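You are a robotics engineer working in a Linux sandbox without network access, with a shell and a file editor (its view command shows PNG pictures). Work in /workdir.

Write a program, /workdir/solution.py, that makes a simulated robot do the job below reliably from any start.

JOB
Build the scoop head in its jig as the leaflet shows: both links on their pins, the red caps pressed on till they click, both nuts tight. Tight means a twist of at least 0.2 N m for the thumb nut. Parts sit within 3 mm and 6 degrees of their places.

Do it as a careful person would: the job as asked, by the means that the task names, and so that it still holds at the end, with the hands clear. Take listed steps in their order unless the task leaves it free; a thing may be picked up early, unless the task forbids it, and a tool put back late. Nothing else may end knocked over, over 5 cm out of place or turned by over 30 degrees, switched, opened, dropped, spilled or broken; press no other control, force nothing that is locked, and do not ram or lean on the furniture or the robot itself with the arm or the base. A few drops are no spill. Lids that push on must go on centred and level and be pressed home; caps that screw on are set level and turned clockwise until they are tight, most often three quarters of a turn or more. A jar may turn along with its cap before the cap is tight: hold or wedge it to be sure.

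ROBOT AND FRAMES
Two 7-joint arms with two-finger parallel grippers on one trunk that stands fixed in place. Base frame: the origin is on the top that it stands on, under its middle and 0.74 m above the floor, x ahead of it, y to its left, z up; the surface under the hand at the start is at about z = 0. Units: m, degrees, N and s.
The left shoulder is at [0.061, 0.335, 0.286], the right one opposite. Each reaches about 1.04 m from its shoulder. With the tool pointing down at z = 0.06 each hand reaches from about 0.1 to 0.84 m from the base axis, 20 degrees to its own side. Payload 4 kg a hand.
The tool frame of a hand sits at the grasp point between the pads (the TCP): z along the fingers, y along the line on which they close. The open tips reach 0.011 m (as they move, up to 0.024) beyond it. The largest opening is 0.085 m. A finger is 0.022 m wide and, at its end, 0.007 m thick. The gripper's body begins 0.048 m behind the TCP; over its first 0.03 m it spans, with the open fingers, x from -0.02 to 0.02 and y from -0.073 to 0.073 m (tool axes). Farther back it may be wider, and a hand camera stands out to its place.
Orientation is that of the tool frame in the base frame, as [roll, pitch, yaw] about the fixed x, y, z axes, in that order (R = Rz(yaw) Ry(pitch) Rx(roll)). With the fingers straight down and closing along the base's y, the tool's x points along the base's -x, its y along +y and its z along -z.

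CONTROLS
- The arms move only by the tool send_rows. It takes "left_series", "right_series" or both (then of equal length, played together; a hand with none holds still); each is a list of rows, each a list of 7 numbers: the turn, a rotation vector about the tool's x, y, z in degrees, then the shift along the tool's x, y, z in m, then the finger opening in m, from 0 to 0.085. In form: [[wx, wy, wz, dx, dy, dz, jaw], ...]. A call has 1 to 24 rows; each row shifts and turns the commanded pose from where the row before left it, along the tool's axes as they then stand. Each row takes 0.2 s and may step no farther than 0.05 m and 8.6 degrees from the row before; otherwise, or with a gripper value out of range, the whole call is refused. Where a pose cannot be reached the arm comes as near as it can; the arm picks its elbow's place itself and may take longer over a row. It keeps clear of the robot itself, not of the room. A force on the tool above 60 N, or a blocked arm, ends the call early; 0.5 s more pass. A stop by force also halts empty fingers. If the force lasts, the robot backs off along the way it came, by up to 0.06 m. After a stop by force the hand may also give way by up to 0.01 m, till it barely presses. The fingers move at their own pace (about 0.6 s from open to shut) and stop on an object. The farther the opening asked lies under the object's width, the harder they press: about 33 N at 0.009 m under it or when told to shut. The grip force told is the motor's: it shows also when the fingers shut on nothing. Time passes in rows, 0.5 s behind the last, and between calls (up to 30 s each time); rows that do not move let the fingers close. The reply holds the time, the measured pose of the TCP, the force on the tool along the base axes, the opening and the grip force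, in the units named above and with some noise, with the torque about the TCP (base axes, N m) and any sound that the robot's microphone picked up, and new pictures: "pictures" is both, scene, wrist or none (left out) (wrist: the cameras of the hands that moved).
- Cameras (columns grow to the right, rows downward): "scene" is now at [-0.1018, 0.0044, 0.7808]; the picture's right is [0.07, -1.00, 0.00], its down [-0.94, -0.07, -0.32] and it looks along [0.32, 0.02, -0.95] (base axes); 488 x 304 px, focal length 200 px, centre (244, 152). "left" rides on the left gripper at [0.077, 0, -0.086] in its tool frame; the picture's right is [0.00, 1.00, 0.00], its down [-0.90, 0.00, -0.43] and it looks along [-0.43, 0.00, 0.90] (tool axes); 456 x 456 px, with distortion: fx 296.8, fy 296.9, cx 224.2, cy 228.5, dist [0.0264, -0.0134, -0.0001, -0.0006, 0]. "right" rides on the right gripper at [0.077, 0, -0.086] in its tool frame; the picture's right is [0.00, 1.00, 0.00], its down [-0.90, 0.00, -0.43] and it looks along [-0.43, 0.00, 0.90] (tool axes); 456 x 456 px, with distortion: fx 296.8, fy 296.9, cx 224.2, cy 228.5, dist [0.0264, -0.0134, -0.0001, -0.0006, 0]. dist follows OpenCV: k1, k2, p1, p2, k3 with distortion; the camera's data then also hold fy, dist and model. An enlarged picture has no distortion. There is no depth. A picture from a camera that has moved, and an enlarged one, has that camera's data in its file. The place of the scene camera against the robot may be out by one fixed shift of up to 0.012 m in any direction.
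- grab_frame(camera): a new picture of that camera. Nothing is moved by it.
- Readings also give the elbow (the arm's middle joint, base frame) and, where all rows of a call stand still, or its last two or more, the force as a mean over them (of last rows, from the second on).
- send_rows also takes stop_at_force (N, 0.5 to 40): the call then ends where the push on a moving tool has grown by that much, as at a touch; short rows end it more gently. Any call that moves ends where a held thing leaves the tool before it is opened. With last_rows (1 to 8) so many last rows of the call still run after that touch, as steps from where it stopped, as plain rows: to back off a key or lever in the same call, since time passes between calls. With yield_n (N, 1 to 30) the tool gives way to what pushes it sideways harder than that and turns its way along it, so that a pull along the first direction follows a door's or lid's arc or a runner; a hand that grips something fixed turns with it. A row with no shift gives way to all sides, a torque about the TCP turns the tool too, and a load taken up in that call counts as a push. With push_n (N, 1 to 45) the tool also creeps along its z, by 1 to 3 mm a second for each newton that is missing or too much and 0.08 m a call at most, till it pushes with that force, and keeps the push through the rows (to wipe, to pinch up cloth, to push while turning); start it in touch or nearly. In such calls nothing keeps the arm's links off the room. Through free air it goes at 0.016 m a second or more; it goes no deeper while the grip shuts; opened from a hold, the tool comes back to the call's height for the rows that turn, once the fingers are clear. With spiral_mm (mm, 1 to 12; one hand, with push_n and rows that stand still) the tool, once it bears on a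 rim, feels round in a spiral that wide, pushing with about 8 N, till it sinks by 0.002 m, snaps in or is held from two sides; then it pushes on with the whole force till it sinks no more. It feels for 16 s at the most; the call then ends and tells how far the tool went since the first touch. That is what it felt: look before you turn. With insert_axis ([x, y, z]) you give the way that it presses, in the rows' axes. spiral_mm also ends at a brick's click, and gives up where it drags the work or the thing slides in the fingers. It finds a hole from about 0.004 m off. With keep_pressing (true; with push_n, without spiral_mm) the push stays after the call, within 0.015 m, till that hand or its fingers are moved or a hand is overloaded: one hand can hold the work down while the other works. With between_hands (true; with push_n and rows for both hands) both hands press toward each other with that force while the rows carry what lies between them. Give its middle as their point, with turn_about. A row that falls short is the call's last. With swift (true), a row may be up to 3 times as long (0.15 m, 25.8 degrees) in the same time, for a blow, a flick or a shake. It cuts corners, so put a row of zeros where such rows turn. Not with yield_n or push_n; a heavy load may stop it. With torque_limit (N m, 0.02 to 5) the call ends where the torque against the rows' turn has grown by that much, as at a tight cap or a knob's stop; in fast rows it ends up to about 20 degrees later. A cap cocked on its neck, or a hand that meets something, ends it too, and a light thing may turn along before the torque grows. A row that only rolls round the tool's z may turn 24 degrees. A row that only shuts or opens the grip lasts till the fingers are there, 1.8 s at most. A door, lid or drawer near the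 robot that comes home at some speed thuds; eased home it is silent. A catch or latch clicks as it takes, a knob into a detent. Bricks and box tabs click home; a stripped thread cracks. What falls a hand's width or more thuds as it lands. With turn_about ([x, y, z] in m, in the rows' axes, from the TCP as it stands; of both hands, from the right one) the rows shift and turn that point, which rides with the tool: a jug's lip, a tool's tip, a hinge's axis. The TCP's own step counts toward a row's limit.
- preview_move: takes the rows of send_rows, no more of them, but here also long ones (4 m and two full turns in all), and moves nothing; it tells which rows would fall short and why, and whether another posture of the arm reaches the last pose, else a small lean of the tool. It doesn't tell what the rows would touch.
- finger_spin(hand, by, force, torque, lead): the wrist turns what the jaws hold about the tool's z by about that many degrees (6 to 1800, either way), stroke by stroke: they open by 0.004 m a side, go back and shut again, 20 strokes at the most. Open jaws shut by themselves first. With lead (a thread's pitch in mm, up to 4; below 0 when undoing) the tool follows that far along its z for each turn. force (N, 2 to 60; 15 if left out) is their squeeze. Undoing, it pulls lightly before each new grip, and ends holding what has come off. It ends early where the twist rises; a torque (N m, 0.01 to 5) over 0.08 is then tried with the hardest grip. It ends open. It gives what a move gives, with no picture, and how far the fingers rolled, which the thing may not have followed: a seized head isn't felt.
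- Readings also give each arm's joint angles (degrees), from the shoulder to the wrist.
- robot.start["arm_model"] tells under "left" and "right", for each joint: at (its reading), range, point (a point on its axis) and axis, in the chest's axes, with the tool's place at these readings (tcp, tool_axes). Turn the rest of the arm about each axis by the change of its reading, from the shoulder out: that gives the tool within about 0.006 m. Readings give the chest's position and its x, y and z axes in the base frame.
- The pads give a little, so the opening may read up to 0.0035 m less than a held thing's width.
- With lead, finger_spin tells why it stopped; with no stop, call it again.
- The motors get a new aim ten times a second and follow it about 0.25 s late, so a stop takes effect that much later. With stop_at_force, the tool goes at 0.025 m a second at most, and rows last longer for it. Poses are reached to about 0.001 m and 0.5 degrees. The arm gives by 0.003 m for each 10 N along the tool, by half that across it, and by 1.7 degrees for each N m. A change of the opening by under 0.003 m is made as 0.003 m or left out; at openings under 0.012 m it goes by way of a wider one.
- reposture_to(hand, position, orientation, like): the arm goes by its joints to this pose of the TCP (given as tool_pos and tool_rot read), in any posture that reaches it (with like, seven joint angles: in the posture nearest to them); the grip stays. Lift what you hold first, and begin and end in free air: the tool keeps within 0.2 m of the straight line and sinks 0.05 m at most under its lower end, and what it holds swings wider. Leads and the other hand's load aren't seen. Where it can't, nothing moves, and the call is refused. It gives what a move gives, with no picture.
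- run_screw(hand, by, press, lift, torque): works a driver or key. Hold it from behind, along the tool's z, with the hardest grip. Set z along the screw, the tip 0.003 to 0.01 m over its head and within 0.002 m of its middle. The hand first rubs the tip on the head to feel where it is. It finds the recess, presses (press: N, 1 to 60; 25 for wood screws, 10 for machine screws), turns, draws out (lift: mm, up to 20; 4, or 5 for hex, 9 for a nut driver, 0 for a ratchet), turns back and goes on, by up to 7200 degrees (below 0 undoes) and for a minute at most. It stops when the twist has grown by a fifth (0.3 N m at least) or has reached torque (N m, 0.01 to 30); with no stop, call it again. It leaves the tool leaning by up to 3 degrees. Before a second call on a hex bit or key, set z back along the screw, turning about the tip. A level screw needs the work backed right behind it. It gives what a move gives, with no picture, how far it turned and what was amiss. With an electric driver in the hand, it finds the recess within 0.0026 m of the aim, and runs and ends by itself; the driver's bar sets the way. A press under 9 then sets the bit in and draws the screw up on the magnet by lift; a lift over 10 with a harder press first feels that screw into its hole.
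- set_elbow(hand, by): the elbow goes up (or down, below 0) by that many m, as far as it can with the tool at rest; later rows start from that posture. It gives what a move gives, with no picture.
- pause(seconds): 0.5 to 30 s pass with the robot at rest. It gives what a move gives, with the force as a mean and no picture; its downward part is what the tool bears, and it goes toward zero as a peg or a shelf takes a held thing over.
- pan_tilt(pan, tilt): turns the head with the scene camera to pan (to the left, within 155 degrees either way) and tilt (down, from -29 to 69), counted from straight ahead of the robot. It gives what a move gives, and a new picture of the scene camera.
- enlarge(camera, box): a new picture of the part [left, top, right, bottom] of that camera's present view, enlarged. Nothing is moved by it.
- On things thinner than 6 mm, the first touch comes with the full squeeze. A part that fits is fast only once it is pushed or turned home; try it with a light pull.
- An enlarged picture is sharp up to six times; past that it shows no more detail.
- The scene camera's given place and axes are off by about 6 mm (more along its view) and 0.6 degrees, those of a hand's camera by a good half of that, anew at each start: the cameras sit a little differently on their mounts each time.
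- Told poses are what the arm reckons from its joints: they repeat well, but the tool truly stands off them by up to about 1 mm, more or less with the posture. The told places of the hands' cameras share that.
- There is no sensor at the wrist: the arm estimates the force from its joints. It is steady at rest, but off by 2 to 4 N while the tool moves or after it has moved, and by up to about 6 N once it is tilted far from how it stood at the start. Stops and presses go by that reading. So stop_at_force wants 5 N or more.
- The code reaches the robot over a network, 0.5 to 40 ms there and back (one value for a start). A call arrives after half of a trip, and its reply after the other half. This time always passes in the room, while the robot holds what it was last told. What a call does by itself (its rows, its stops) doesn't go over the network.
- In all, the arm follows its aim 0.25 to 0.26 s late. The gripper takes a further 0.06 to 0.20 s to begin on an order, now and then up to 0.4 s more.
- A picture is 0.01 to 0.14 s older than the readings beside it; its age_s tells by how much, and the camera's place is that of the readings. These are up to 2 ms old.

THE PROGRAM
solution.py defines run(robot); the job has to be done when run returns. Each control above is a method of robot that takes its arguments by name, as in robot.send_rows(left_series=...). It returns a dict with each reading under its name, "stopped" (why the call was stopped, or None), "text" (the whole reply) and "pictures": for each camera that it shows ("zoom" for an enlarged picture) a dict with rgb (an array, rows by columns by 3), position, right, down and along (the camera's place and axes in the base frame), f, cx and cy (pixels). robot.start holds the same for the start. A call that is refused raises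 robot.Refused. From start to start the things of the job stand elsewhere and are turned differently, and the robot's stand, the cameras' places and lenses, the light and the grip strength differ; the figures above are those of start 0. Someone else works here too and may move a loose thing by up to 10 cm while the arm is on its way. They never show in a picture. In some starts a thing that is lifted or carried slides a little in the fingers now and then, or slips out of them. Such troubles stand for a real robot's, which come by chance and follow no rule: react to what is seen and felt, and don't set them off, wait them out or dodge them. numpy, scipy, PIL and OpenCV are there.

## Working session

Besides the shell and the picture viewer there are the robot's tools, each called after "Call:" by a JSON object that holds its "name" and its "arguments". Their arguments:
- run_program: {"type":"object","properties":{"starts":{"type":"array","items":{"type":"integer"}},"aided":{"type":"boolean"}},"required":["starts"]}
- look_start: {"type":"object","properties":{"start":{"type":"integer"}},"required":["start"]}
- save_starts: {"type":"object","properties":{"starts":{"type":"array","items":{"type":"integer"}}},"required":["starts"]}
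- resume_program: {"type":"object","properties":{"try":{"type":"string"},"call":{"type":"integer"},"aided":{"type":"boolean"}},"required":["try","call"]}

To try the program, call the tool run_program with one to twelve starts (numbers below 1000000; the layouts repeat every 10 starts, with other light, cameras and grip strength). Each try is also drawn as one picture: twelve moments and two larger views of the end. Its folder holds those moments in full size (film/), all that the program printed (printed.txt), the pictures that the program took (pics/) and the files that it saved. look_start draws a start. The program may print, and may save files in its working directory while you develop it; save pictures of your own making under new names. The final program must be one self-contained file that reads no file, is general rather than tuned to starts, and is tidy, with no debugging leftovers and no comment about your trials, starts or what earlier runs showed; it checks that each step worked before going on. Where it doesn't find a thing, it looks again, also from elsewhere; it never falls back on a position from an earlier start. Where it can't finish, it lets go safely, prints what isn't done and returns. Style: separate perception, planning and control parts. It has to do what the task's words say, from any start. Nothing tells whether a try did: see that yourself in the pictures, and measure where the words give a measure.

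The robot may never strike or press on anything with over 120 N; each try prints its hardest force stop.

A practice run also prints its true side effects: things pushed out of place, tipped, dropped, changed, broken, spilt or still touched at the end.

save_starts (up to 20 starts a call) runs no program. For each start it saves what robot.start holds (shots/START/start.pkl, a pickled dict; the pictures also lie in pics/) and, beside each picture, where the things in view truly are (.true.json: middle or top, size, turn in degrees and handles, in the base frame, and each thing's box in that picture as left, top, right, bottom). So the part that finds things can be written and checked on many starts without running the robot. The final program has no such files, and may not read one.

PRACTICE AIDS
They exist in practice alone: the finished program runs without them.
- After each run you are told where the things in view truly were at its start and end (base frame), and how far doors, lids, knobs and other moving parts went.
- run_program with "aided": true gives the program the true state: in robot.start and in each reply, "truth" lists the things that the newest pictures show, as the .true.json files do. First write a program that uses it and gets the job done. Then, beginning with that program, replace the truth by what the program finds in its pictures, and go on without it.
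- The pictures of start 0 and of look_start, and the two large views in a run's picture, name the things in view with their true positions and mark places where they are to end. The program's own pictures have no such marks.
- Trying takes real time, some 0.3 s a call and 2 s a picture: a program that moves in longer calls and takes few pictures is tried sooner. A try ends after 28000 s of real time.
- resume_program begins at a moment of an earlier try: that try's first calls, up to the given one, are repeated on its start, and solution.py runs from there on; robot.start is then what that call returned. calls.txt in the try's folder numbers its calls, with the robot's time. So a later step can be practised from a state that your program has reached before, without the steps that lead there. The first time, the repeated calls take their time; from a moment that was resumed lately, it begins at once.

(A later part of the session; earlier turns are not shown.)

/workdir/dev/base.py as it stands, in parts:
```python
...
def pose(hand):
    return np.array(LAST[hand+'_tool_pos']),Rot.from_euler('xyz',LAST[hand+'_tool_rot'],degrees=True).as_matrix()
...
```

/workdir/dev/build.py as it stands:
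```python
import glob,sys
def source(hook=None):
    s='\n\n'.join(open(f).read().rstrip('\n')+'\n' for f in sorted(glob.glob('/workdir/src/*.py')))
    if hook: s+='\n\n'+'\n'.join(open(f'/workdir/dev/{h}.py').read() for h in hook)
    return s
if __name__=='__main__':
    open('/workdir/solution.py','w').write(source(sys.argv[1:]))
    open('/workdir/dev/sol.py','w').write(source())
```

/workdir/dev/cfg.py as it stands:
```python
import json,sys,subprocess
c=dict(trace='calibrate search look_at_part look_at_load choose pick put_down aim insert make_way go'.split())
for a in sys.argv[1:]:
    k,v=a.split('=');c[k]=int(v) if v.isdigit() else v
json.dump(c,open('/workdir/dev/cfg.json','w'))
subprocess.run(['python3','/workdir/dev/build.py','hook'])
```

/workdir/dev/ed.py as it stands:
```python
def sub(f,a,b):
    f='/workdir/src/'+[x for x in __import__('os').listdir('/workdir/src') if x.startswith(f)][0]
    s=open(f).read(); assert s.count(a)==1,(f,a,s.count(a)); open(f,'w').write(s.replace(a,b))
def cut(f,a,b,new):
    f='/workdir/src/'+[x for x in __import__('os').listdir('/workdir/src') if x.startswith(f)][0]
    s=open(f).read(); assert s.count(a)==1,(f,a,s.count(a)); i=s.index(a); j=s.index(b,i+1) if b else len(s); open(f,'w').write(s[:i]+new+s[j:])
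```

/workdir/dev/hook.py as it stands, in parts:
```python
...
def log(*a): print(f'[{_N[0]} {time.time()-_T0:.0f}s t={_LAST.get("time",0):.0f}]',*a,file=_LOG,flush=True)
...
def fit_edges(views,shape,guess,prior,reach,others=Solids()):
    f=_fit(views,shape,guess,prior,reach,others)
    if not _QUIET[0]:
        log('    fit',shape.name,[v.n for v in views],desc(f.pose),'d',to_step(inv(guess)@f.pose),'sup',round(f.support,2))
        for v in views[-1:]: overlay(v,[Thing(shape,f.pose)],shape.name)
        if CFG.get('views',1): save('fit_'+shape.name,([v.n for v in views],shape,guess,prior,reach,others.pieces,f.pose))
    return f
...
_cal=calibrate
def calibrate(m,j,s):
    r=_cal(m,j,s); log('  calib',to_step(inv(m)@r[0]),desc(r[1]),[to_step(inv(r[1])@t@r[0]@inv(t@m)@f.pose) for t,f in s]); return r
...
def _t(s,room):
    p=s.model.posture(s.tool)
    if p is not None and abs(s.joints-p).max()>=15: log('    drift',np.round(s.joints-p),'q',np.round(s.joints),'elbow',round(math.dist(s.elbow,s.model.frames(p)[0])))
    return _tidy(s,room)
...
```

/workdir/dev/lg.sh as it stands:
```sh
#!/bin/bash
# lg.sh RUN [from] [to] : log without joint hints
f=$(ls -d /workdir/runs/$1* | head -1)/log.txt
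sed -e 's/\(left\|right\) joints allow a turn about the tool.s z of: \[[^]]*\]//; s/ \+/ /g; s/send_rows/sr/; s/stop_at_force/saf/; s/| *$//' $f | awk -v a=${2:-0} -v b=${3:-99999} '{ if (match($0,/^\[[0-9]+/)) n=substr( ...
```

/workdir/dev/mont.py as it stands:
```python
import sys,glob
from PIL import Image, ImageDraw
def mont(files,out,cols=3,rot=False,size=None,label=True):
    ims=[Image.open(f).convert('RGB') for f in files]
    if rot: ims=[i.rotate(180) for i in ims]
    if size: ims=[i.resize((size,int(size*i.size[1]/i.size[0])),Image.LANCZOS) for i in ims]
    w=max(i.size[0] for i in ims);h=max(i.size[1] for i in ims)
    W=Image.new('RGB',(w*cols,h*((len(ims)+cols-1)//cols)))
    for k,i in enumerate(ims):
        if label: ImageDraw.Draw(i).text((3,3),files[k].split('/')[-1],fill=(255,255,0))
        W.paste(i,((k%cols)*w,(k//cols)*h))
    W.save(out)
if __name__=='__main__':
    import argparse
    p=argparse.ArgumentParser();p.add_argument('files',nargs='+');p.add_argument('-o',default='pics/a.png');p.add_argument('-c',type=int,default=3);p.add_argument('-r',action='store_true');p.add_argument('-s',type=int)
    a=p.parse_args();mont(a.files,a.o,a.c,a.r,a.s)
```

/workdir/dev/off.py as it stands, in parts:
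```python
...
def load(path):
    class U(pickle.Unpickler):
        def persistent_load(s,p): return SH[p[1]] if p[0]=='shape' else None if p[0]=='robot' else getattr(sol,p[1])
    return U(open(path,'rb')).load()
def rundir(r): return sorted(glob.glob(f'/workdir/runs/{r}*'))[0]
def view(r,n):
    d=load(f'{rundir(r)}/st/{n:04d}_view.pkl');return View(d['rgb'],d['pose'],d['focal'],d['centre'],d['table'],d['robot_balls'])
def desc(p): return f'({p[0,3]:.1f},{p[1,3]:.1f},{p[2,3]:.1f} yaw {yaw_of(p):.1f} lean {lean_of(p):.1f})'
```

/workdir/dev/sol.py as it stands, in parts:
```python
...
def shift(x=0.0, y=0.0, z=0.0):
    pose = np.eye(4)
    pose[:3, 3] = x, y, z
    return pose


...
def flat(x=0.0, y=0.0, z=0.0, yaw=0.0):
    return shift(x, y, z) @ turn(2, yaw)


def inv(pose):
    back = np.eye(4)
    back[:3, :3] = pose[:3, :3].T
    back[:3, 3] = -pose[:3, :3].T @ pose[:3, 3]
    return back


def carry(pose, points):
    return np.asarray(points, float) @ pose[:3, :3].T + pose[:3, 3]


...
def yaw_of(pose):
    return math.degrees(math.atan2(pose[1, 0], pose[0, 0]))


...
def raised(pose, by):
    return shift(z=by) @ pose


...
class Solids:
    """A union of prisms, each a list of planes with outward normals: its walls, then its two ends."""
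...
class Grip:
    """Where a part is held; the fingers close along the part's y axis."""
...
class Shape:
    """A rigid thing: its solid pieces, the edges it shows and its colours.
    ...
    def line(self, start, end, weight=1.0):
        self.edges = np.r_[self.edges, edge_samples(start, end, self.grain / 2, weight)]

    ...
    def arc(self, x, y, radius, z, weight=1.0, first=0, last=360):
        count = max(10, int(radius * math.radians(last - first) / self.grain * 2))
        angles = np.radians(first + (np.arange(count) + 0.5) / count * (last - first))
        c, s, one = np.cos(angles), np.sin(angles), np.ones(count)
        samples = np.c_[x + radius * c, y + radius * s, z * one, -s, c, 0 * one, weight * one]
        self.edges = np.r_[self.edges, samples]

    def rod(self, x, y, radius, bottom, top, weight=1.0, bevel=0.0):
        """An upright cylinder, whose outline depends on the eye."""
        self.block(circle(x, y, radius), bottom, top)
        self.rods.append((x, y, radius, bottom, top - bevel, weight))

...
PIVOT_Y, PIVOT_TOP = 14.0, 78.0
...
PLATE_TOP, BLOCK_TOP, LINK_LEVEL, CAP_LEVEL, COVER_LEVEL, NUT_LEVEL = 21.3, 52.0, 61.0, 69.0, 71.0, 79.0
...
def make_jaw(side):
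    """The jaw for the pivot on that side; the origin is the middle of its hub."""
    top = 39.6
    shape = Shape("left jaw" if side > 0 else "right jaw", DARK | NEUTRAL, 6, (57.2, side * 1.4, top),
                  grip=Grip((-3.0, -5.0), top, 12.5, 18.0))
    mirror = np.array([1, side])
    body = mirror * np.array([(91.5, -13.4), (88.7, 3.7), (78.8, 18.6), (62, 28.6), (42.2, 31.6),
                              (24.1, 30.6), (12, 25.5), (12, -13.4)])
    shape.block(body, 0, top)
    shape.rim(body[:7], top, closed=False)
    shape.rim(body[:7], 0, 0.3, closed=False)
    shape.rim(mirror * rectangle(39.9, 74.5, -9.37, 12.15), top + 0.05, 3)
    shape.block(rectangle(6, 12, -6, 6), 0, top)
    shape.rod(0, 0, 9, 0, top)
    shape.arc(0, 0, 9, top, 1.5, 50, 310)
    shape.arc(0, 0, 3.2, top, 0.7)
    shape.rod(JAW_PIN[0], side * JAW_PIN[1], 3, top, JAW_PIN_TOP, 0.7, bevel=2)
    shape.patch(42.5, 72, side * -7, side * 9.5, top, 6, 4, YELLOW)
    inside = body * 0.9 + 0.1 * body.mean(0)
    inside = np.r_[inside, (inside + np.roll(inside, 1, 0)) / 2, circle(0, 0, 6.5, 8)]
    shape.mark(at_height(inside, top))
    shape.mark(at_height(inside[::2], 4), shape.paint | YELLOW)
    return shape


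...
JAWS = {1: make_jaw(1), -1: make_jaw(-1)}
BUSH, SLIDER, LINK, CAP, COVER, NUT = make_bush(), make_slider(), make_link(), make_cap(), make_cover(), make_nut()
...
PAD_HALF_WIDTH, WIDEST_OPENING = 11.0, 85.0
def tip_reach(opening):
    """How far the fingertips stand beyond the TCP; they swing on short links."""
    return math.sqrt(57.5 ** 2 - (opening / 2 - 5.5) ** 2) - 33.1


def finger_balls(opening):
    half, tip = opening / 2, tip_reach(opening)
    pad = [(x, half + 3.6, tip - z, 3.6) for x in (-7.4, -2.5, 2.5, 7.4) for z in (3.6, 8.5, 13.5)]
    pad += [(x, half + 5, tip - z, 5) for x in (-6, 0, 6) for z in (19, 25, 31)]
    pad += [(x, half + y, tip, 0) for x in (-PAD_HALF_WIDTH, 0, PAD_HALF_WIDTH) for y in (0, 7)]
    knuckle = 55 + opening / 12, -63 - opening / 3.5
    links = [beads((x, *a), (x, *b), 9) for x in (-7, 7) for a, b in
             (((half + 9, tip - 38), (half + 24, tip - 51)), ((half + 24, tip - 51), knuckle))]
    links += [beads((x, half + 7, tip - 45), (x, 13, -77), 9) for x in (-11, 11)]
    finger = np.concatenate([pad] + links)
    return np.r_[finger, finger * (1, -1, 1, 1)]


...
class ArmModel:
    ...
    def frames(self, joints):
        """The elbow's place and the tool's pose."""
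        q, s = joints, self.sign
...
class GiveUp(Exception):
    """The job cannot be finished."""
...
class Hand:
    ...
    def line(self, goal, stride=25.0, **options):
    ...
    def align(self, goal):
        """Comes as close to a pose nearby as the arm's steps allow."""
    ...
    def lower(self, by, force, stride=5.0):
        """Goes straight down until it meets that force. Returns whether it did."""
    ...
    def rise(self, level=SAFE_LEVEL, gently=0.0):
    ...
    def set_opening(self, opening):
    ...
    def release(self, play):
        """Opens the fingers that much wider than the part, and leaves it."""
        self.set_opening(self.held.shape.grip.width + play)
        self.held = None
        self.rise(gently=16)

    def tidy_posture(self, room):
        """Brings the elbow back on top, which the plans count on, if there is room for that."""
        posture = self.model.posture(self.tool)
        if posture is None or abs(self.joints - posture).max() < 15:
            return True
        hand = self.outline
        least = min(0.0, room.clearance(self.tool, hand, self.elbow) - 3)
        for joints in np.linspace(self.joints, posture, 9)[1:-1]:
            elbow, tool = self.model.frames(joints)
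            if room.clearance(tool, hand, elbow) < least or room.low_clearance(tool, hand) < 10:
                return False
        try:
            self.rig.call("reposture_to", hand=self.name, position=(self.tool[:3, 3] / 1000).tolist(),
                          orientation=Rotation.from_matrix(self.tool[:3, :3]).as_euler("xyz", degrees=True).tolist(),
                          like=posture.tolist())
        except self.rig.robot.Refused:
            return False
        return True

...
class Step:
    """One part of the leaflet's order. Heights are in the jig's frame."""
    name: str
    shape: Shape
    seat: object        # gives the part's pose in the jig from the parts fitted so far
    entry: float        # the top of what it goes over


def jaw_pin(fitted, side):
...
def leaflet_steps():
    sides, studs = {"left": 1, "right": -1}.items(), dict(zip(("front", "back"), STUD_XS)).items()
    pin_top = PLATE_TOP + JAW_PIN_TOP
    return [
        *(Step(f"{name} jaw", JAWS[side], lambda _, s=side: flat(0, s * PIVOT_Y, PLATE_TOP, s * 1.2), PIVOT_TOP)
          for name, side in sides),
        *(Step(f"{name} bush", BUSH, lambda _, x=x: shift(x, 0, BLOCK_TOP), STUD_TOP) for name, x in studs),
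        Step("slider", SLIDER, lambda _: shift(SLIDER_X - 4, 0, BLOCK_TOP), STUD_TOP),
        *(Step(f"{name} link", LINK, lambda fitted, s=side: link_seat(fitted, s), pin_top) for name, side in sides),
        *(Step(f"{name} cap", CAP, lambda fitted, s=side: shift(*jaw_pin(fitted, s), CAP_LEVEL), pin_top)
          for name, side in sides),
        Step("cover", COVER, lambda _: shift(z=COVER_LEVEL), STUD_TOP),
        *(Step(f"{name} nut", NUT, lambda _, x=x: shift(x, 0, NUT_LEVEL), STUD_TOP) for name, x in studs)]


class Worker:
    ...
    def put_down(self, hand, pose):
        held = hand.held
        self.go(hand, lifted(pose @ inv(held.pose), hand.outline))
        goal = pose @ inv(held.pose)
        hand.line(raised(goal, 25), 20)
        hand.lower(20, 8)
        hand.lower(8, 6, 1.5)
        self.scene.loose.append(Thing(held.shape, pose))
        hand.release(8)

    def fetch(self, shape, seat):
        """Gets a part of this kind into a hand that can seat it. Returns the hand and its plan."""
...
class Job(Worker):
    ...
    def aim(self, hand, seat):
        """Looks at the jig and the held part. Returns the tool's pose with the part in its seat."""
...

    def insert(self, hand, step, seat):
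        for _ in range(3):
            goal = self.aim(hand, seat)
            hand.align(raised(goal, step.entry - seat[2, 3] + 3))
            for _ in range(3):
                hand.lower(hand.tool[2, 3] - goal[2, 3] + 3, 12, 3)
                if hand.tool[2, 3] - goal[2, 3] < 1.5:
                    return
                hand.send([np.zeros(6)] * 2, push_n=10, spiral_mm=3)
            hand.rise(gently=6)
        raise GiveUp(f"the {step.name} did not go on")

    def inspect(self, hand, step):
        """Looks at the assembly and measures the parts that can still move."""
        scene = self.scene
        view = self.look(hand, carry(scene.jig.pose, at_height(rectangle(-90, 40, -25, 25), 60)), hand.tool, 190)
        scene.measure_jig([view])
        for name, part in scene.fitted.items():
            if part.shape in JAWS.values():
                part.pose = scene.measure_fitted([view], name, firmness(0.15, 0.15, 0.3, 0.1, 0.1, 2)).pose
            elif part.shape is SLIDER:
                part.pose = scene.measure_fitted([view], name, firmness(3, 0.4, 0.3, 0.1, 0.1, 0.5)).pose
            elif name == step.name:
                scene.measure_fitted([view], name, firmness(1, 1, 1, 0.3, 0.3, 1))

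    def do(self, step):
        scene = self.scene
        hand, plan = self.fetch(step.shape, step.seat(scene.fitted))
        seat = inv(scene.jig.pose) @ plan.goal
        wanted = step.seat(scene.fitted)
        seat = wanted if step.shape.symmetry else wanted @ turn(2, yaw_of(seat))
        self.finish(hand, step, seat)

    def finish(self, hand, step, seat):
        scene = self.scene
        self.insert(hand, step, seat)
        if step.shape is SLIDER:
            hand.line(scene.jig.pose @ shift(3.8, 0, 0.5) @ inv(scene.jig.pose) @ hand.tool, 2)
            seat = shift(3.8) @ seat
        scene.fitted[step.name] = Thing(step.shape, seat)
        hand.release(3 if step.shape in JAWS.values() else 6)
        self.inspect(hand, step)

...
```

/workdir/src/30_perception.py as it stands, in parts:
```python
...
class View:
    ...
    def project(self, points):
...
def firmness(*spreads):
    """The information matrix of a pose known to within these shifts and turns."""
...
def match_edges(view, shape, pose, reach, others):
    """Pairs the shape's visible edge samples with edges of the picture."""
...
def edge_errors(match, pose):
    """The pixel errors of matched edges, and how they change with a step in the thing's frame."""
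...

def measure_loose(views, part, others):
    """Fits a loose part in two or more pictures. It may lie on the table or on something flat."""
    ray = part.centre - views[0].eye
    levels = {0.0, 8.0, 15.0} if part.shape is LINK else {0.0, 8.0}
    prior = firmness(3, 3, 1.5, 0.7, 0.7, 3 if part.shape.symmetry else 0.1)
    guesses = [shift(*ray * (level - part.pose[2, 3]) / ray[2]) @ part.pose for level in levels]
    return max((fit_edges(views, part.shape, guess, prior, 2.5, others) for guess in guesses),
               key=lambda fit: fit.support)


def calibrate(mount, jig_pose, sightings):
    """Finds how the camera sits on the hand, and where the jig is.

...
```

View /workdir/pics/a.png

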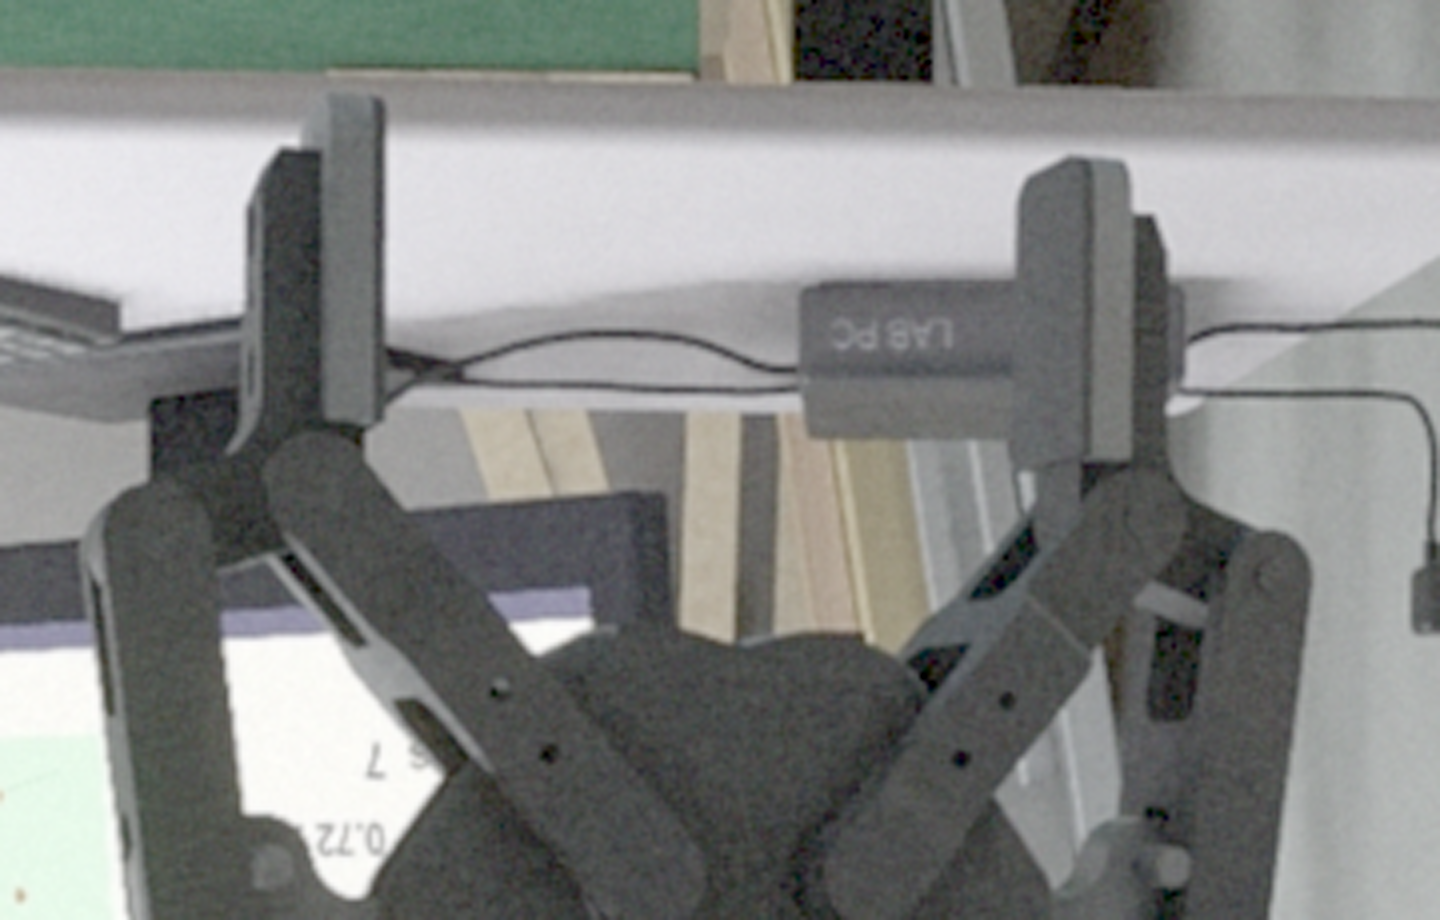

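```bash
cd /workdir/dev
python3 - <<'E'
from ed import *
sub('20','''    pad = [(x, half + 3.6, tip - z, 3.6) for x in (-7.4, -2.5, 2.5, 7.4) for z in (3.6, 8.5, 13.5)]
    pad += [(x, half + 5, tip - z, 5) for x in (-6, 0, 6) for z in (19, 25, 31)]
    pad += [(x, half + y, tip, 0) for x in (-PAD_HALF_WIDTH, 0, PAD_HALF_WIDTH) for y in (0, 7)]
''','''    pad = [(x, half + 3.6, tip - z, 3.6) for x in (-7.4, -2.5, 2.5, 7.4) for z in (3.6, 8.5, 13.5)]
    pad += [(x, half + 10, tip - z, 3.6) for x in (-4, 0, 4) for z in (8, 13.5)]
    pad += [(x, half + 6.8, tip - z, 6.8) for x in (-4.5, 4.5) for z in (19, 25, 31)]
    pad += [(x, half + y, tip, 0) for x in (-PAD_HALF_WIDTH, 0, PAD_HALF_WIDTH) for y in (0, 7)]
''')
sub('20','Grip((-3.0, -5.0), top, 12.5, 18.0)','Grip((-3.0, -5.0), top, 11.0, 18.0)')
sub('60','''        if posture is None or abs(self.joints - posture).max() < 15:
            return True
''','''        if posture is None or (math.dist(self.elbow, self.model.frames(posture)[0]) < 75 and not (
                (abs(self.joints) > 135) & (abs(self.joints) > abs(posture) + 8))[::2].any()):
            return True
''')
cut('30','def measure_loose(','def calibrate(','''def measure_loose(views, part, others):
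    """Fits a loose part in two or more pictures. It may lie on the table or on something flat."""
    ray = part.centre - views[0].eye
    prior = firmness(3, 3, 0.8, 0.05, 0.05, 3 if part.shape.symmetry else 0.1)
    upright = flat(*part.pose[:3, 3], yaw_of(part.pose))
    guesses = [shift(*ray * (level - part.pose[2, 3]) / ray[2]) @ upright
               for level in ((0.0, 8.0, 15.0) if part.shape is LINK else (0.0, 8.0))]
    fits = [fit_edges(views, part.shape, guess, prior, 2.5, others) for guess in guesses]
    return max(zip(fits, guesses), key=lambda pair: pair[0].support - 0.03 * abs(pair[0].pose - pair[1])[2, 3])[0]


''')
sub('70','''    entry: float        # the top of what it goes over
''','''    entry: float        # the top of what it goes over
    short: float = 0.0  # how far above its seat it is let go, where the fingers have no room
''')
sub('70','''flat(0, s * PIVOT_Y, PLATE_TOP, s * 1.2), PIVOT_TOP)
          for name, side in sides),''','''flat(0, s * PIVOT_Y, PLATE_TOP, s * 0.6), PIVOT_TOP,
               7.5 * (side < 0)) for name, side in sides),''')
cut('70','    def insert(self, hand, step, seat):','    def inspect(','''    def insert(self, hand, step, seat):
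        for _ in range(3):
            goal = self.aim(hand, seat)
            hand.align(raised(goal, step.entry - seat[2, 3] + 3))
            hand.lower(hand.tool[2, 3] - goal[2, 3] + (-step.short or 3), 12, 3)
            if hand.tool[2, 3] - goal[2, 3] < step.short + 1.5:
                return
            hand.rise(gently=6)
        raise GiveUp(f"the {step.name} did not go on")

    def press_home(self, hand, part, opening):
        """Pushes a part down its pin with the fingertips, one on each side of the pin."""
        hand.line(raised(hand.tool, part.shape.grip.depth + 4), 5)
        hand.set_opening(opening)
        top = (self.scene.jig.pose @ part.pose)[2, 3] + part.shape.grip.top + tip_reach(opening)
        hand.lower(hand.tool[2, 3] - top + 3, 10, 3)
        return hand.tool[2, 3] - top < 1.5

''')
sub('70','''self.fetch(step.shape, step.seat(scene.fitted))''','''self.fetch(step.shape, raised(step.seat(scene.fitted), step.short))''')
sub('70','''        hand.release(3 if step.shape in JAWS.values() else 6)
''','''        hand.release(3 if step.short else 6)
        if step.short:
            self.press_home(hand, scene.fitted[step.name], 9)
        hand.rise(gently=16)
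''')
sub('60','''        """Opens the fingers that much wider than the part, and leaves it."""
        self.set_opening(self.held.shape.grip.width + play)
        self.held = None
        self.rise(gently=16)
''','''        """Opens the fingers that much wider than the part."""
        self.set_opening(self.held.shape.grip.width + play)
        self.held = None
''')
sub('70','''        hand.release(8)
''','''        hand.release(8)
        hand.rise(gently=16)
''')
E
sed -i "s/if p is not None and abs(s.joints-p).max()>=15: log/if 0: log/" hook.py
cd ..; python3 dev/cfg.py "hold=left cap" resume=/workdir/runs/014_start0/st/0066_job_right_jaw.pkl
```

```text
(no output)
```

Call:
{"name": "resume_program", "arguments": {"try": "014_start0", "call": 66}}

```text
start 0: the program ran to its end; ended at 299 s after 148 calls; force stops 0; side effects: sh slider is still touched; picture: runs/016_start0/film.png
truly, at the start (base frame, m): scoop jaw middle [0.278, 0.311, 0.029], turned -98.0 degrees; scoop jaw middle [0.003, -0.108, 0.029], turned -117.0 degrees; link middle [0.212, -0.262, 0.019], turned -94.0 degrees; slider middle [0.367, 0.056, 0.009], turned -160.0 degrees; cover plate middle [0.258, -0.123, 0.004], turned -117.0 degrees; pin cap middle [0.336, 0.169, 0.007], turned -156.0 degrees; thumb nut middle [0.394, 0.396, 0.009], turned -18.0 degrees; pin cap middle [0.236, -0.092, 0.015], turned 13.0 degrees; thumb nut middle [0.413, -0.381, 0.009], turned -111.0 degrees; scoop leaflet middle [0.559, 0.092, 0.133], turned -94.0 degrees; parts board middle [0.181, 0.483, 0.009], turned -70.0 degrees; insulating tape middle [0.622, 0.545, 0.01], turned -90.0 degrees
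truly, at the end (base frame, m): scoop jaw middle [0.203, 0.033, 0.051], turned -1.0 degrees; bush middle [0.227, 0.15, 0.062], turned 31.0 degrees; scoop jaw middle [0.251, 0.033, 0.051], turned 1.0 degrees; link middle [0.212, -0.261, 0.019], turned -94.0 degrees; slider middle [0.228, 0.175, 0.121], turned 0.0 degrees; cover plate middle [0.258, -0.123, 0.004], turned -117.0 degrees; pin cap middle [0.336, 0.169, 0.007], turned -156.0 degrees; thumb nut middle [0.394, 0.396, 0.009], turned -18.0 degrees; pin cap middle [0.236, -0.092, 0.015], turned 13.0 degrees; parts board middle [0.181, 0.483, 0.009], turned -70.0 degrees; scoop leaflet middle [0.559, 0.092, 0.133], turned -94.0 degrees
slider: the slider has moved
ion.py", line 1866, in do
    self.finish(hand, step, seat)
    ~~~~~~~~~~~^^^^^^^^^^^^^^^^^^
  File "solution.py", line 2000, in _f
    return _fin(s,hand,step,seat)
  File "solution.py", line 1870, in finish
    self.insert(hand, step, seat)
    ~~~~~~~~~~~^^^^^^^^^^^^^^^^^^
  File "solution.py", line 1974, in g
    try: r=f(s,*a,**k)
           ~^^^^^^^^^^
  File "solution.py", line 1837, in insert
    raise GiveUp(f"the {step.name} did not go on")
<run_path>.GiveUp: the slider did not go on

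calls 214 real 299 sim 299.1
```

```bash
cd /workdir; W=200 dev/lg.sh 016 90 | grep -v '^ *File\|\^\^\|reposture\|] go \|update\|] aim\|look_at\|] search\|] choose (' | sed 's/stopped in row \([0-9]*\).*/STOP\1/' | grep -v 'sr . [0-9]* \[.*F \[[^]]*\] *$' 
```

```text
[92 53s t=139] insert right right jaw (0.0,-14.0,21.3 yaw -0.6 lean 0.0)
[96 65s t=145] fit right jaw [96] (212.4,75.0,111.8 yaw -90.3 lean 0.4) d [ 0.85 -0.46 0.12 0.14 -0.2 0.24] sup 0.87
[97 66s t=145] fit jig [97] (226.7,75.4,-0.4 yaw -90.0 lean 0.1) d [ 0.08 -0.02 -0.05 0.03 -0. 0.04] sup 0.96
[101 76s t=152] . sr r 18 {'saf': 12} [213.5 78.7 80.9] [-179.8 0.1 88.9] w 18.0 F [0.9 2.1 0.3] 
[105 82s t=157] . sr r 5 {'saf': 10} [212.9 78.8 86.1] [-179.8 0. 88.9] w 10.1 F [-0.5 0. 2.1] | STOP5
[109 88s t=161] fit jig [109] (226.9,75.5,0.0 yaw -90.1 lean 0.1) d [-0.11 0.17 0.44 0.02 -0. -0.05] sup 0.95
[109 88s t=161] fit left jaw [109] (240.8,75.3,21.8 yaw -89.4 lean 0.1) d [ 0.13 -0.07 0.42 0.02 -0. -0.48] sup 0.95
[109 88s t=161] fit right jaw [109] (212.8,75.5,21.5 yaw -91.0 lean 0.1) d [ 0.01 -0.07 0.17 0.03 -0.03 -0.36] sup 0.9
[109 88s t=161] === STEP front bush
[109 88s t=161] choose -> right bush at (203.6,361.4,-1.0 yaw 0.0 lean 0.1) grasp (203.5,361.4,28.4 yaw 75.0 lean 179.9) open 24.0 merit 35 direct True goal (227.0,150.4,52.1 yaw 59.9 lean 0.1) 0.2s
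[111 92s t=164] choose -> right bush at (200.1,363.0,-1.9 yaw -0.0 lean 0.1) grasp (200.1,363.0,27.5 yaw 75.0 lean 179.9) open 24.0 merit 34 direct True goal (227.0,150.4,52.1 yaw 59.9 lean 0.1) 0.1s
[111 92s t=164] pick right 
[114 96s t=167] fit bush [111, 114] (199.6,363.5,0.0 yaw -0.0 lean 0.0) d [-0.64 0.08 0. -0. -0. 0. ] sup 0.81
[114 97s t=167] fit bush [111, 114] (200.3,365.3,7.4 yaw -0.0 lean 0.0) d [-0.62 -0.13 -0.56 0. 0. -0. ] sup 0.39
[117 99s t=170] . sr r 5 {'saf': 8} [199.8 363. 28.9] [179.8 0. 75.2] w 23.9 F [ 0. -0.4 2.1] 
[120 105s t=174] insert right front bush (-75.0,0.0,52.0 yaw 150.0 lean 0.0)
[122 109s t=176] fit bush [122] (226.8,151.3,112.0 yaw 60.0 lean 0.4) d [-0.48 0.62 -0.14 0.11 0.27 -0. ] sup 0.76
[123 110s t=176] fit jig [123] (227.0,75.6,0.1 yaw -89.9 lean 0.1) d [-0.15 0.09 0.03 0.03 -0.01 0.14] sup 0.85
[127 121s t=182] . sr r 17 {'saf': 12} [226.7 150.4 80.5] [179.8 -0.7 60. ] w 11.5 F [-1.2 -0.8 5.4] 
[132 127s t=187] fit jig [132] (226.8,75.2,0.0 yaw -90.0 lean 0.1) d [ 0.37 -0.14 -0.05 0.02 -0. -0.05] sup 0.97
[132 127s t=187] fit left jaw [132] (240.7,75.1,21.9 yaw -89.2 lean 0.1) d [ 0. -0.03 0.09 0. -0.01 0.08] sup 0.96
[132 127s t=187] fit right jaw [132] (212.7,75.3,21.5 yaw -90.8 lean 0.1) d [-0.07 -0.04 -0.01 0.02 -0.03 0.16] sup 0.9
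[132 127s t=187] fit bush [132] (226.9,150.5,51.5 yaw 60.0 lean 0.1) d [ 0.34 0.08 -0.61 -0.01 0.01 -0. ] sup 0.79
[132 127s t=187] === STEP back bush
[132 127s t=187] choose -> left bush at (186.9,-236.9,7.5 yaw 0.0 lean 0.1) grasp (186.9,-236.9,36.9 yaw 0.0 lean 179.9) open 24.0 merit 33 direct True goal (226.7,200.2,52.1 yaw -90.0 lean 0.1) 0.2s
[132 127s t=187] make_way right
[138 146s t=204] choose -> left bush at (186.7,-235.7,6.3 yaw -0.0 lean 0.1) grasp (186.8,-235.6,35.7 yaw -0.0 lean 179.9) open 24.0 merit 26 direct True goal (226.7,200.2,52.1 yaw -90.0 lean 0.1) 0.2
[138 146s t=204] pick left 
[141 150s t=207] fit bush [138, 141] (184.9,-235.3,-0.5 yaw -0.0 lean 0.0) d [-0.25 0.38 -0.46 0. 0. 0. ] sup 0.75
[141 150s t=207] fit bush [138, 141] (186.9,-235.1,7.5 yaw -0.0 lean 0.0) d [-0.31 0.62 -0.5 -0.01 -0. 0. ] sup 0.85
[145 154s t=211] . sr l 5 {'saf': 8} [ 187.6 -235.5 36.6] [179.9 -0.2 -0.1] w 23.9 F [0.8 1.5 0.3] 
[148 160s t=215] insert left back bush (-125.0,0.0,52.0 yaw -0.0 lean 0.0)
[151 169s t=219] fit bush [151] (227.7,200.4,112.6 yaw -89.8 lean 0.4) d [-0.62 0.89 0.56 0.17 -0.24 0. ] sup 0.83
[152 170s t=219] fit jig [152] (227.3,75.1,0.2 yaw -90.2 lean 0.1) d [ 0.12 0.5 0.21 -0.05 -0. -0.18] sup 0.97
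[156 177s t=223] . sr l 17 {'saf': 12} [226.3 198.4 125.9] [179.8 0.2 -90.3] w 11.5 F [-0.4 1.4 1.6] | STOP4
[160 183s t=225] fit bush [160] (227.4,199.4,112.2 yaw -90.3 lean 0.3) d [ 0.06 0.1 0.06 0.25 0.03 -0. ] sup 0.9
[161 184s t=225] fit jig [161] (227.0,75.0,0.1 yaw -90.2 lean 0.0) d [ 0.08 -0.3 -0.16 -0.03 -0.01 -0.01] sup 0.97
[165 194s t=232] . sr l 18 {'saf': 12} [227.1 199.6 81. ] [179.8 0.2 -90.3] w 11.5 F [1.2 0.3 3.2] 
[171 206s t=241] fit jig [171] (227.4,74.8,0.1 yaw -90.3 lean 0.1) d [ 0.24 0.36 0.01 -0.01 0.01 -0.14] sup 0.96
[171 206s t=241] fit left jaw [171] (241.4,74.6,22.1 yaw -88.8 lean 0.0) d [ 0.01 0.11 0.2 -0.03 -0.01 0.68] sup 0.97
[171 206s t=241] fit right jaw [171] (213.4,75.1,21.6 yaw -90.5 lean 0.1) d [-0.16 0.14 0.03 -0.04 -0.05 0.57] sup 0.93
[171 206s t=241] fit bush [171] (228.3,200.0,52.3 yaw -90.3 lean 0.1) d [-0.28 0.25 0.14 0.04 0.02 -0. ] sup 0.58
[171 206s t=241] === STEP slider
[171 206s t=241] choose -> right slider at (349.6,104.0,-0.2 yaw 110.3 lean 0.2) grasp (366.8,57.1,25.9 yaw -69.7 lean 179.8) open 38.2 merit 46 direct True goal (227.7,123.8,52.1 yaw -90.3 lean 0.1) 
[174 215s t=248] choose -> right slider at (349.5,104.5,0.9 yaw 110.1 lean 0.2) grasp (366.7,57.7,27.0 yaw -69.9 lean 179.8) open 38.2 merit 46 direct True goal (227.7,123.8,52.1 yaw -90.3 lean 0.1) 0
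[174 215s t=248] pick right 
[177 221s t=252] fit slider [174, 177] (349.5,104.6,0.7 yaw 110.1 lean 0.0) d [-0.16 -0. 0.69 0. 0. -0. ] sup 0.56
[177 221s t=252] fit slider [174, 177] (350.4,102.4,6.3 yaw 110.1 lean 0.0) d [-0.44 -0.03 -1.68 -0. -0. -0.05] sup 0.45
[177 221s t=252] !! Trouble the slider has moved
[179 224s t=254] === STEP slider
[179 224s t=254] choose -> right slider at (349.5,104.6,0.7 yaw 110.1 lean 0.0) grasp (366.7,57.6,26.6 yaw -69.9 lean 180.0) open 38.2 merit 46 direct True goal (227.7,123.8,52.1 yaw -90.3 lean 0.1) 0
[181 226s t=255] choose -> right slider at (362.3,22.2,1.2 yaw 109.7 lean 0.1) grasp (379.2,-24.8,27.1 yaw -70.3 lean 179.9) open 38.2 merit 44 direct True goal (227.7,123.8,52.1 yaw -90.3 lean 0.1) 0
[181 226s t=255] pick right 
[184 230s t=258] fit slider [181, 184] (362.3,22.3,0.1 yaw 109.7 lean 0.0) d [ 0.24 -0.13 0.14 0. 0.01 0.03] sup 0.98
[184 230s t=258] fit slider [181, 184] (362.7,22.0,4.0 yaw 109.6 lean 0.0) d [-1.13 0.27 -4.03 0. -0.01 -0.06] sup 0.62
[186 234s t=261] . sr r 6 {'saf': 8} [378.7 -24.6 26. ] [179.6 -0.1 -70.5] w 38.9 F [-0.7 -0.1 2.5] 
[189 239s t=264] insert right slider (-49.0,0.0,52.0 yaw 0.0 lean 0.0)
[189 240s t=264] make_way left
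[194 263s t=278] fit slider [194] (227.3,123.2,112.3 yaw -90.8 lean 0.4) d [ 0.16 -0.66 0.17 -0.02 0.3 -0.46] sup 0.71
[195 264s t=278] fit jig [195] (226.8,75.2,-0.5 yaw -89.9 lean 0.0) d [-0.4 -0.6 -0.57 -0.02 -0.02 0.42] sup 0.85
[197 271s t=283] . sr r 18 {'saf': 12} [227.4 174.2 97.3] [-179.9 -0.1 90.4] w 25.9 F [-1.4 0. 0.5] | STOP14
[201 275s t=285] fit slider [201] (226.5,124.7,112.7 yaw -89.5 lean 0.5) d [ 0.28 -0.03 -0.09 -0.01 -0.49 0.47] sup 0.83
[202 276s t=285] fit jig [202] (226.6,75.3,-0.5 yaw -89.9 lean 0.1) d [-0.11 -0.25 -0.03 -0.02 -0. -0.03] sup 0.89
[205 284s t=290] . sr r 18 {'saf': 12} [227.4 174.2 97.1] [-179.9 -0.1 90. ] w 25.9 F [-0.3 0.3 1.3] | STOP13
[209 289s t=293] fit slider [209] (226.7,124.3,112.7 yaw -90.0 lean 0.2) d [ 0.03 -0.02 0.05 0. -0.17 0.03] sup 0.84
[210 290s t=293] fit jig [210] (226.7,75.2,-0.6 yaw -90.0 lean 0.1) d [ 0.12 0.17 -0.05 -0.02 0. -0.04] sup 0.85
[212 296s t=297] . sr r 17 {'saf': 12} [227.8 174.4 97. ] [-179.9 -0.1 90. ] w 25.9 F [-0.3 -0.3 1.6] | STOP13
[214 299s t=299] !! GiveUp the slider did not go on
[214 299s t=299] Traceback (most recent call last):
 else: job.run()
 self.do(step)
 return _do(s,step)
 self.finish(hand, step, seat)
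 return _fin(s,hand,step,seat)
 self.insert(hand, step, seat)
 try: r=f(s,*a,**k)
 raise GiveUp(f"the {step.name} did not go on")
<run_path>.GiveUp: the slider did not go on
```

```bash
cd /workdir; W=150 dev/lg.sh 016 150 166 | sed 's/stopped in row \([0-9]*\).*/STOP\1/' | grep -v "] aim\|look_at"; cd runs/016_start0/ov; python3 ../../../dev/mont.py 0151_bush.png 0152_jig.png 0141_bush.png 0194_slider.png 0195_jig.png 0171_bush.png -c 3 -s 520 -o /workdir/pics/a.png; ls ../st | grep 'held\|job'
```

```text
[150 168s t=219] . sr l 8 [226.7 199. 142.4] [-179.7 0.1 -89.8] w 11.5 F [ 0.6 2.1 -0.9] 
[151 169s t=219] fit bush [151] (227.7,200.4,112.6 yaw -89.8 lean 0.4) d [-0.62 0.89 0.56 0.17 -0.24 0. ] sup 0.83
[152 170s t=219] fit jig [152] (227.3,75.1,0.2 yaw -90.2 lean 0.1) d [ 0.12 0.5 0.21 -0.05 -0. -0.18] sup 0.97
[153 172s t=220] . sr l 2 [227.6 199. 130. ] [-179.8 0.2 -90.2] w 11.5 F [ 2. 1.6 -1. ] 
[154 173s t=221] . sr l 1 [226.8 199.4 129.7] [179.3 0.1 -90.3] w 11.5 F [ 2.2 2.2 -0.8] 
[155 175s t=222] . sr l 1 [226.7 198.4 129.8] [179.8 0.2 -90.3] w 11.5 F [ 2. 2.5 -1.3] 
[156 177s t=223] . sr l 17 {'saf': 12} [226.3 198.4 125.9] [179.8 0.2 -90.3] w 11.5 F [-0.4 1.4 1.6] | STOP4
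[157 179s t=224] . sr l 2 [226.5 198.2 131.7] [179.8 0.2 -90.3] w 11.5 F [ 0.7 1.3 -0.1] 
[158 180s t=225] . sr l 1 [226.4 198.1 142.2] [179.8 0.2 -90.3] w 11.5 F [0.2 0.6 0. ] 
[158 180s t=225] go left (226.8,198.7,141.8 yaw -90.2 lean 179.8)
[159 182s t=225] . sr l 1 [226.5 198. 142. ] [179.8 0.2 -90.3] w 11.5 F [0.4 0.5 0.2] 
[160 183s t=225] fit bush [160] (227.4,199.4,112.2 yaw -90.3 lean 0.3) d [ 0.06 0.1 0.06 0.25 0.03 -0. ] sup 0.9
[161 184s t=225] fit jig [161] (227.0,75.0,0.1 yaw -90.2 lean 0.0) d [ 0.08 -0.3 -0.16 -0.03 -0.01 -0.01] sup 0.97
[162 185s t=226] . sr l 2 [226.9 199.4 129.4] [179.8 -0.3 -90.3] w 11.5 F [ 1.5 1.2 -0.3] 
[163 186s t=227] . sr l 1 [226.7 197.8 129.2] [179.8 0.2 -90.3] w 11.5 F [0.5 0.4 0.5] 
[164 188s t=228] . sr l 1 [226.6 199.3 130.1] [179.8 0.2 -90.3] w 11.5 F [ 1. 0.7 -0.4] 
[165 194s t=232] . sr l 18 {'saf': 12} [227.1 199.6 81. ] [179.8 0.2 -90.3] w 11.5 F [1.2 0.3 3.2] 
[166 196s t=233] . sr l 1 [227.1 199.6 80. ] [179.8 0.2 -90.3] w 17.6 F [1.9 0.5 0.9] 
0066_job_right_jaw.pkl
0092_held_right_jaw.pkl
0109_job_front_bush.pkl
0120_held_front_bush.pkl
0132_job_back_bush.pkl
0148_held_back_bush.pkl
0171_job_slider.pkl
0179_job_slider.pkl
0189_held_slider.pkl
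```

View /workdir/pics/a.png

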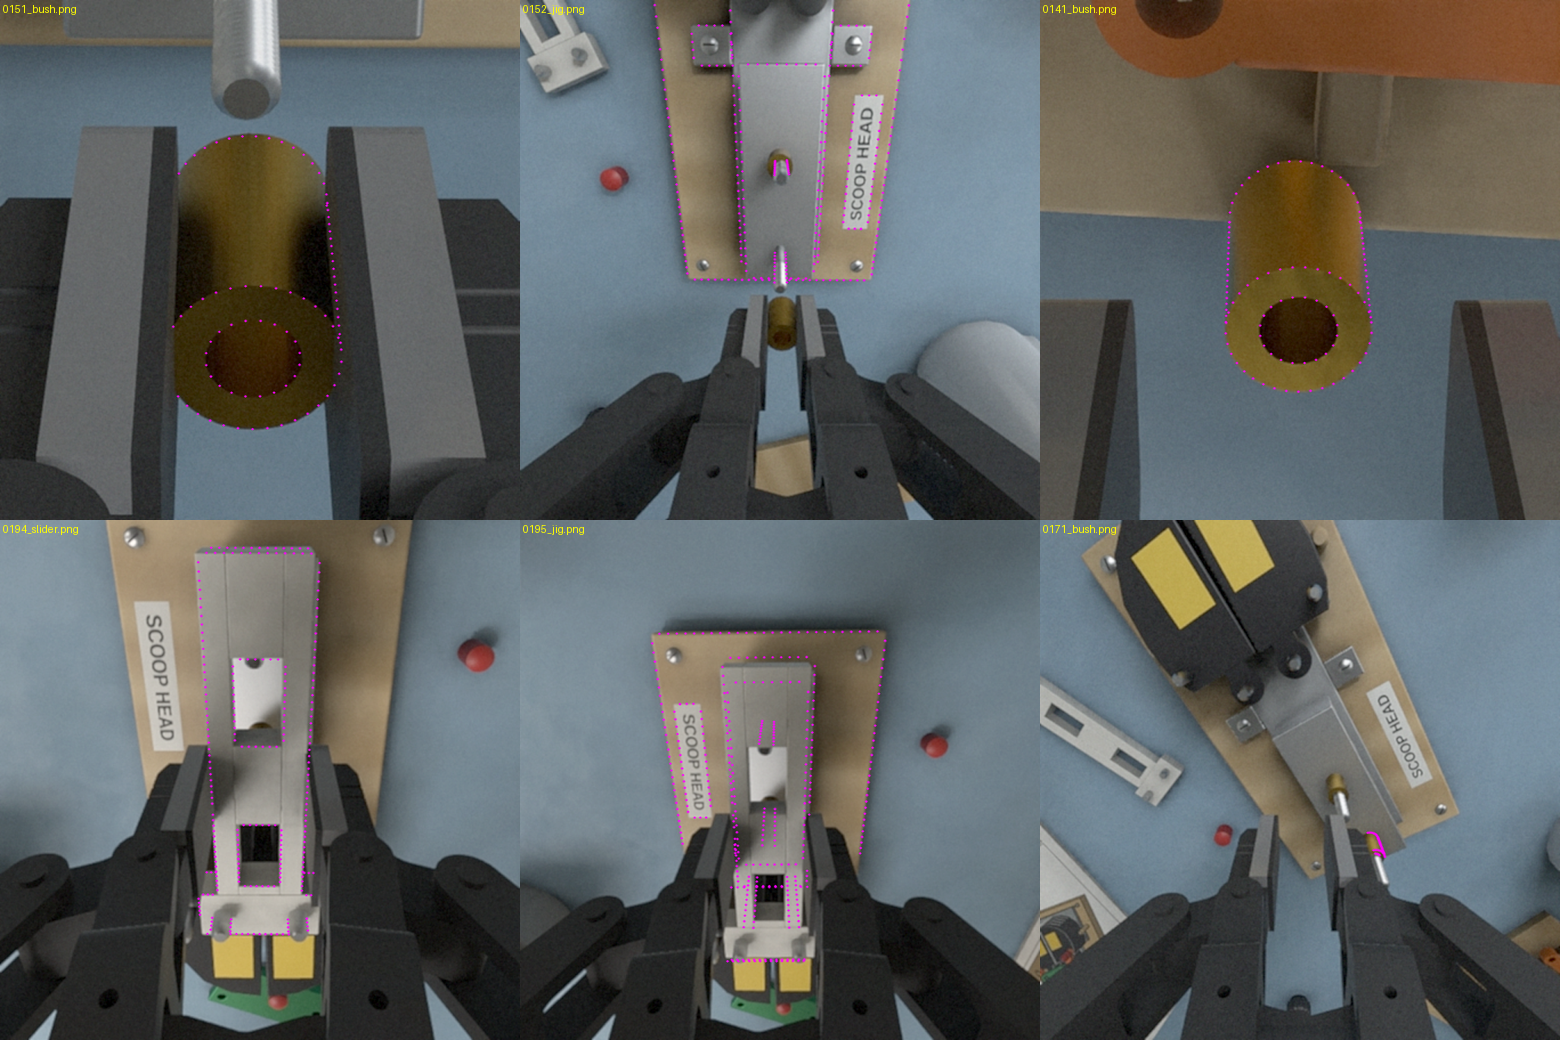

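```bash
cd /workdir/dev; cat > t1.py <<'E'
from off import *
np.set_printoptions(precision=2)
def mk(r,h,rb,grain=1):
    s=Shape("bush", YELLOW, grain, (0, 0, 11), 0)
    s.rod(0,0,r,0,h);s.arc(0,0,r,h);s.arc(0,0,rb,h);s.arc(0,0,r,0,.5);return s
def pin(rt,r=2.95):
    s=Shape("pin", 0, 1, (0, 0, 0), 0);s.rod(0,0,r,-12,0,bevel=2);s.arc(0,0,rt,0);return s
def resid(v,s,pose):
    m=match_edges(v,s,pose,.6,Solids());e,_=edge_errors(m,pose);P=m['points']
    # signed radial error in mm (positive: picture is larger)
    out=(v.project(carry(pose,P*(1.01,1.01,1)))-v.project(carry(pose,P)));sg=np.sign((out*m['normals']).sum(1));rad=-e*sg/np.maximum(abs((out*m['normals']).sum(1))/(.01*np.hypot(*P[:,:2].T)),1e-3)
    R=np.hypot(*P[:,:2].T).round(1);Z=P[:,2].round(1);Z=np.where((Z==Z.max())|(Z==Z.min()),Z,-1);o={}
    for k in sorted(set(zip(R,Z))):
        i=(R==k[0])&(Z==k[1])&(m['trust']>.2)
        if i.sum():o[k]=(round(np.median(rad[i]),2),i.sum())
    return o
for n in (114,141,122,151,160):
    v=view('016',n);F=load(glob.glob(f'{rundir("016")}/st/{n:04d}_fit_bush.pkl')[0]);g=F[-1]
    if n==114:g=flat(199.6,363.5,0)
    s=mk(6,19,3.2)
    f=fit_edges([v],s,g,firmness(3,3,5,.05,.05,.1),1);print(n,'logged',desc(g),'free z',desc(f.pose),round(f.support,2),'sz',np.sqrt(np.diag(np.linalg.inv(f.information[:3,:3]))),resid(v,s,f.pose))
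    if n in(122,151,160):
        J=load(f'{rundir("016")}/st/{n+1:04d}_fit_jig.pkl')[-1];p=J@shift(-75 if n==122 else -125,0,97)
        f=fit_edges([v],pin(2),p,firmness(2,2,.05,.05,.05,.1),1);print('    pin',desc(p),desc(f.pose),round(f.support,2),resid(v,pin(2),f.pose))
E
python3 t1.py
```

```text
114 logged (199.6,363.5,0.0 yaw 0.0 lean 0.0) free z (199.5,363.5,-0.1 yaw 0.0 lean 0.0) 0.98 sz [0.1  0.29 0.49] {(3.2, 19.0): (-0.07, 40), (6.0, -1.0): (-0.06, 76), (6.0, 0.0): (0.01, 42), (6.0, 19.0): (0.04, 75)}
141 logged (186.9,-235.1,7.5 yaw -0.0 lean 0.0) free z (186.6,-235.1,7.1 yaw -0.0 lean 0.0) 0.99 sz [0.32 0.03 0.52] {(3.2, 19.0): (0.01, 40), (6.0, -1.0): (-0.04, 76), (6.0, 0.0): (0.09, 41), (6.0, 19.0): (-0.01, 75)}
122 logged (226.8,151.3,112.0 yaw 60.0 lean 0.4) free z (226.8,151.3,111.9 yaw 60.0 lean 0.4) 0.76 sz [0.32 0.04 0.43] {(3.2, 19.0): (-0.04, 40), (6.0, -1.0): (-0.42, 42), (6.0, 0.0): (0.03, 41), (6.0, 19.0): (0.03, 64)}
    pin (226.8,150.5,97.1 yaw -89.9 lean 0.1) (226.3,151.0,97.1 yaw -89.9 lean 0.1) 1.0 {(2.0, 0.0): (0.03, 25), (3.0, -11.5): (-0.01, 2), (3.0, -1.0): (-0.01, 38)}
151 logged (227.7,200.4,112.6 yaw -89.8 lean 0.4) free z (227.7,200.0,113.1 yaw -89.8 lean 0.4) 0.83 sz [0.35 0.04 0.46] {(3.2, 19.0): (0.04, 39), (6.0, -1.0): (-0.29, 38), (6.0, 0.0): (0.09, 34), (6.0, 19.0): (-0.01, 64)}
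    pin (227.6,200.0,97.3 yaw -90.2 lean 0.1) (227.8,200.1,97.3 yaw -90.2 lean 0.1) 1.0 {(2.0, 0.0): (-0.01, 25), (2.9, -11.5): (-0.06, 1), (2.9, -1.0): (-0.03, 19), (3.0, -11.5): (0.02, 1), (3.0, -1.0): (-0.0, 19)}
160 logged (227.4,199.4,112.2 yaw -90.3 lean 0.3) free z (227.4,199.1,112.6 yaw -90.3 lean 0.3) 0.87 sz [0.35 0.04 0.46] {(3.2, 19.0): (0.06, 39), (6.0, -1.0): (-0.27, 38), (6.0, 0.0): (0.08, 34), (6.0, 19.0): (-0.01, 64)}
    pin (227.4,200.0,97.2 yaw -90.2 lean 0.0) (227.6,200.0,97.2 yaw -90.2 lean 0.0) 1.0 {(2.0, 0.0): (-0.01, 25), (3.0, -11.5): (-0.01, 2), (3.0, -1.0): (-0.01, 38)}
```

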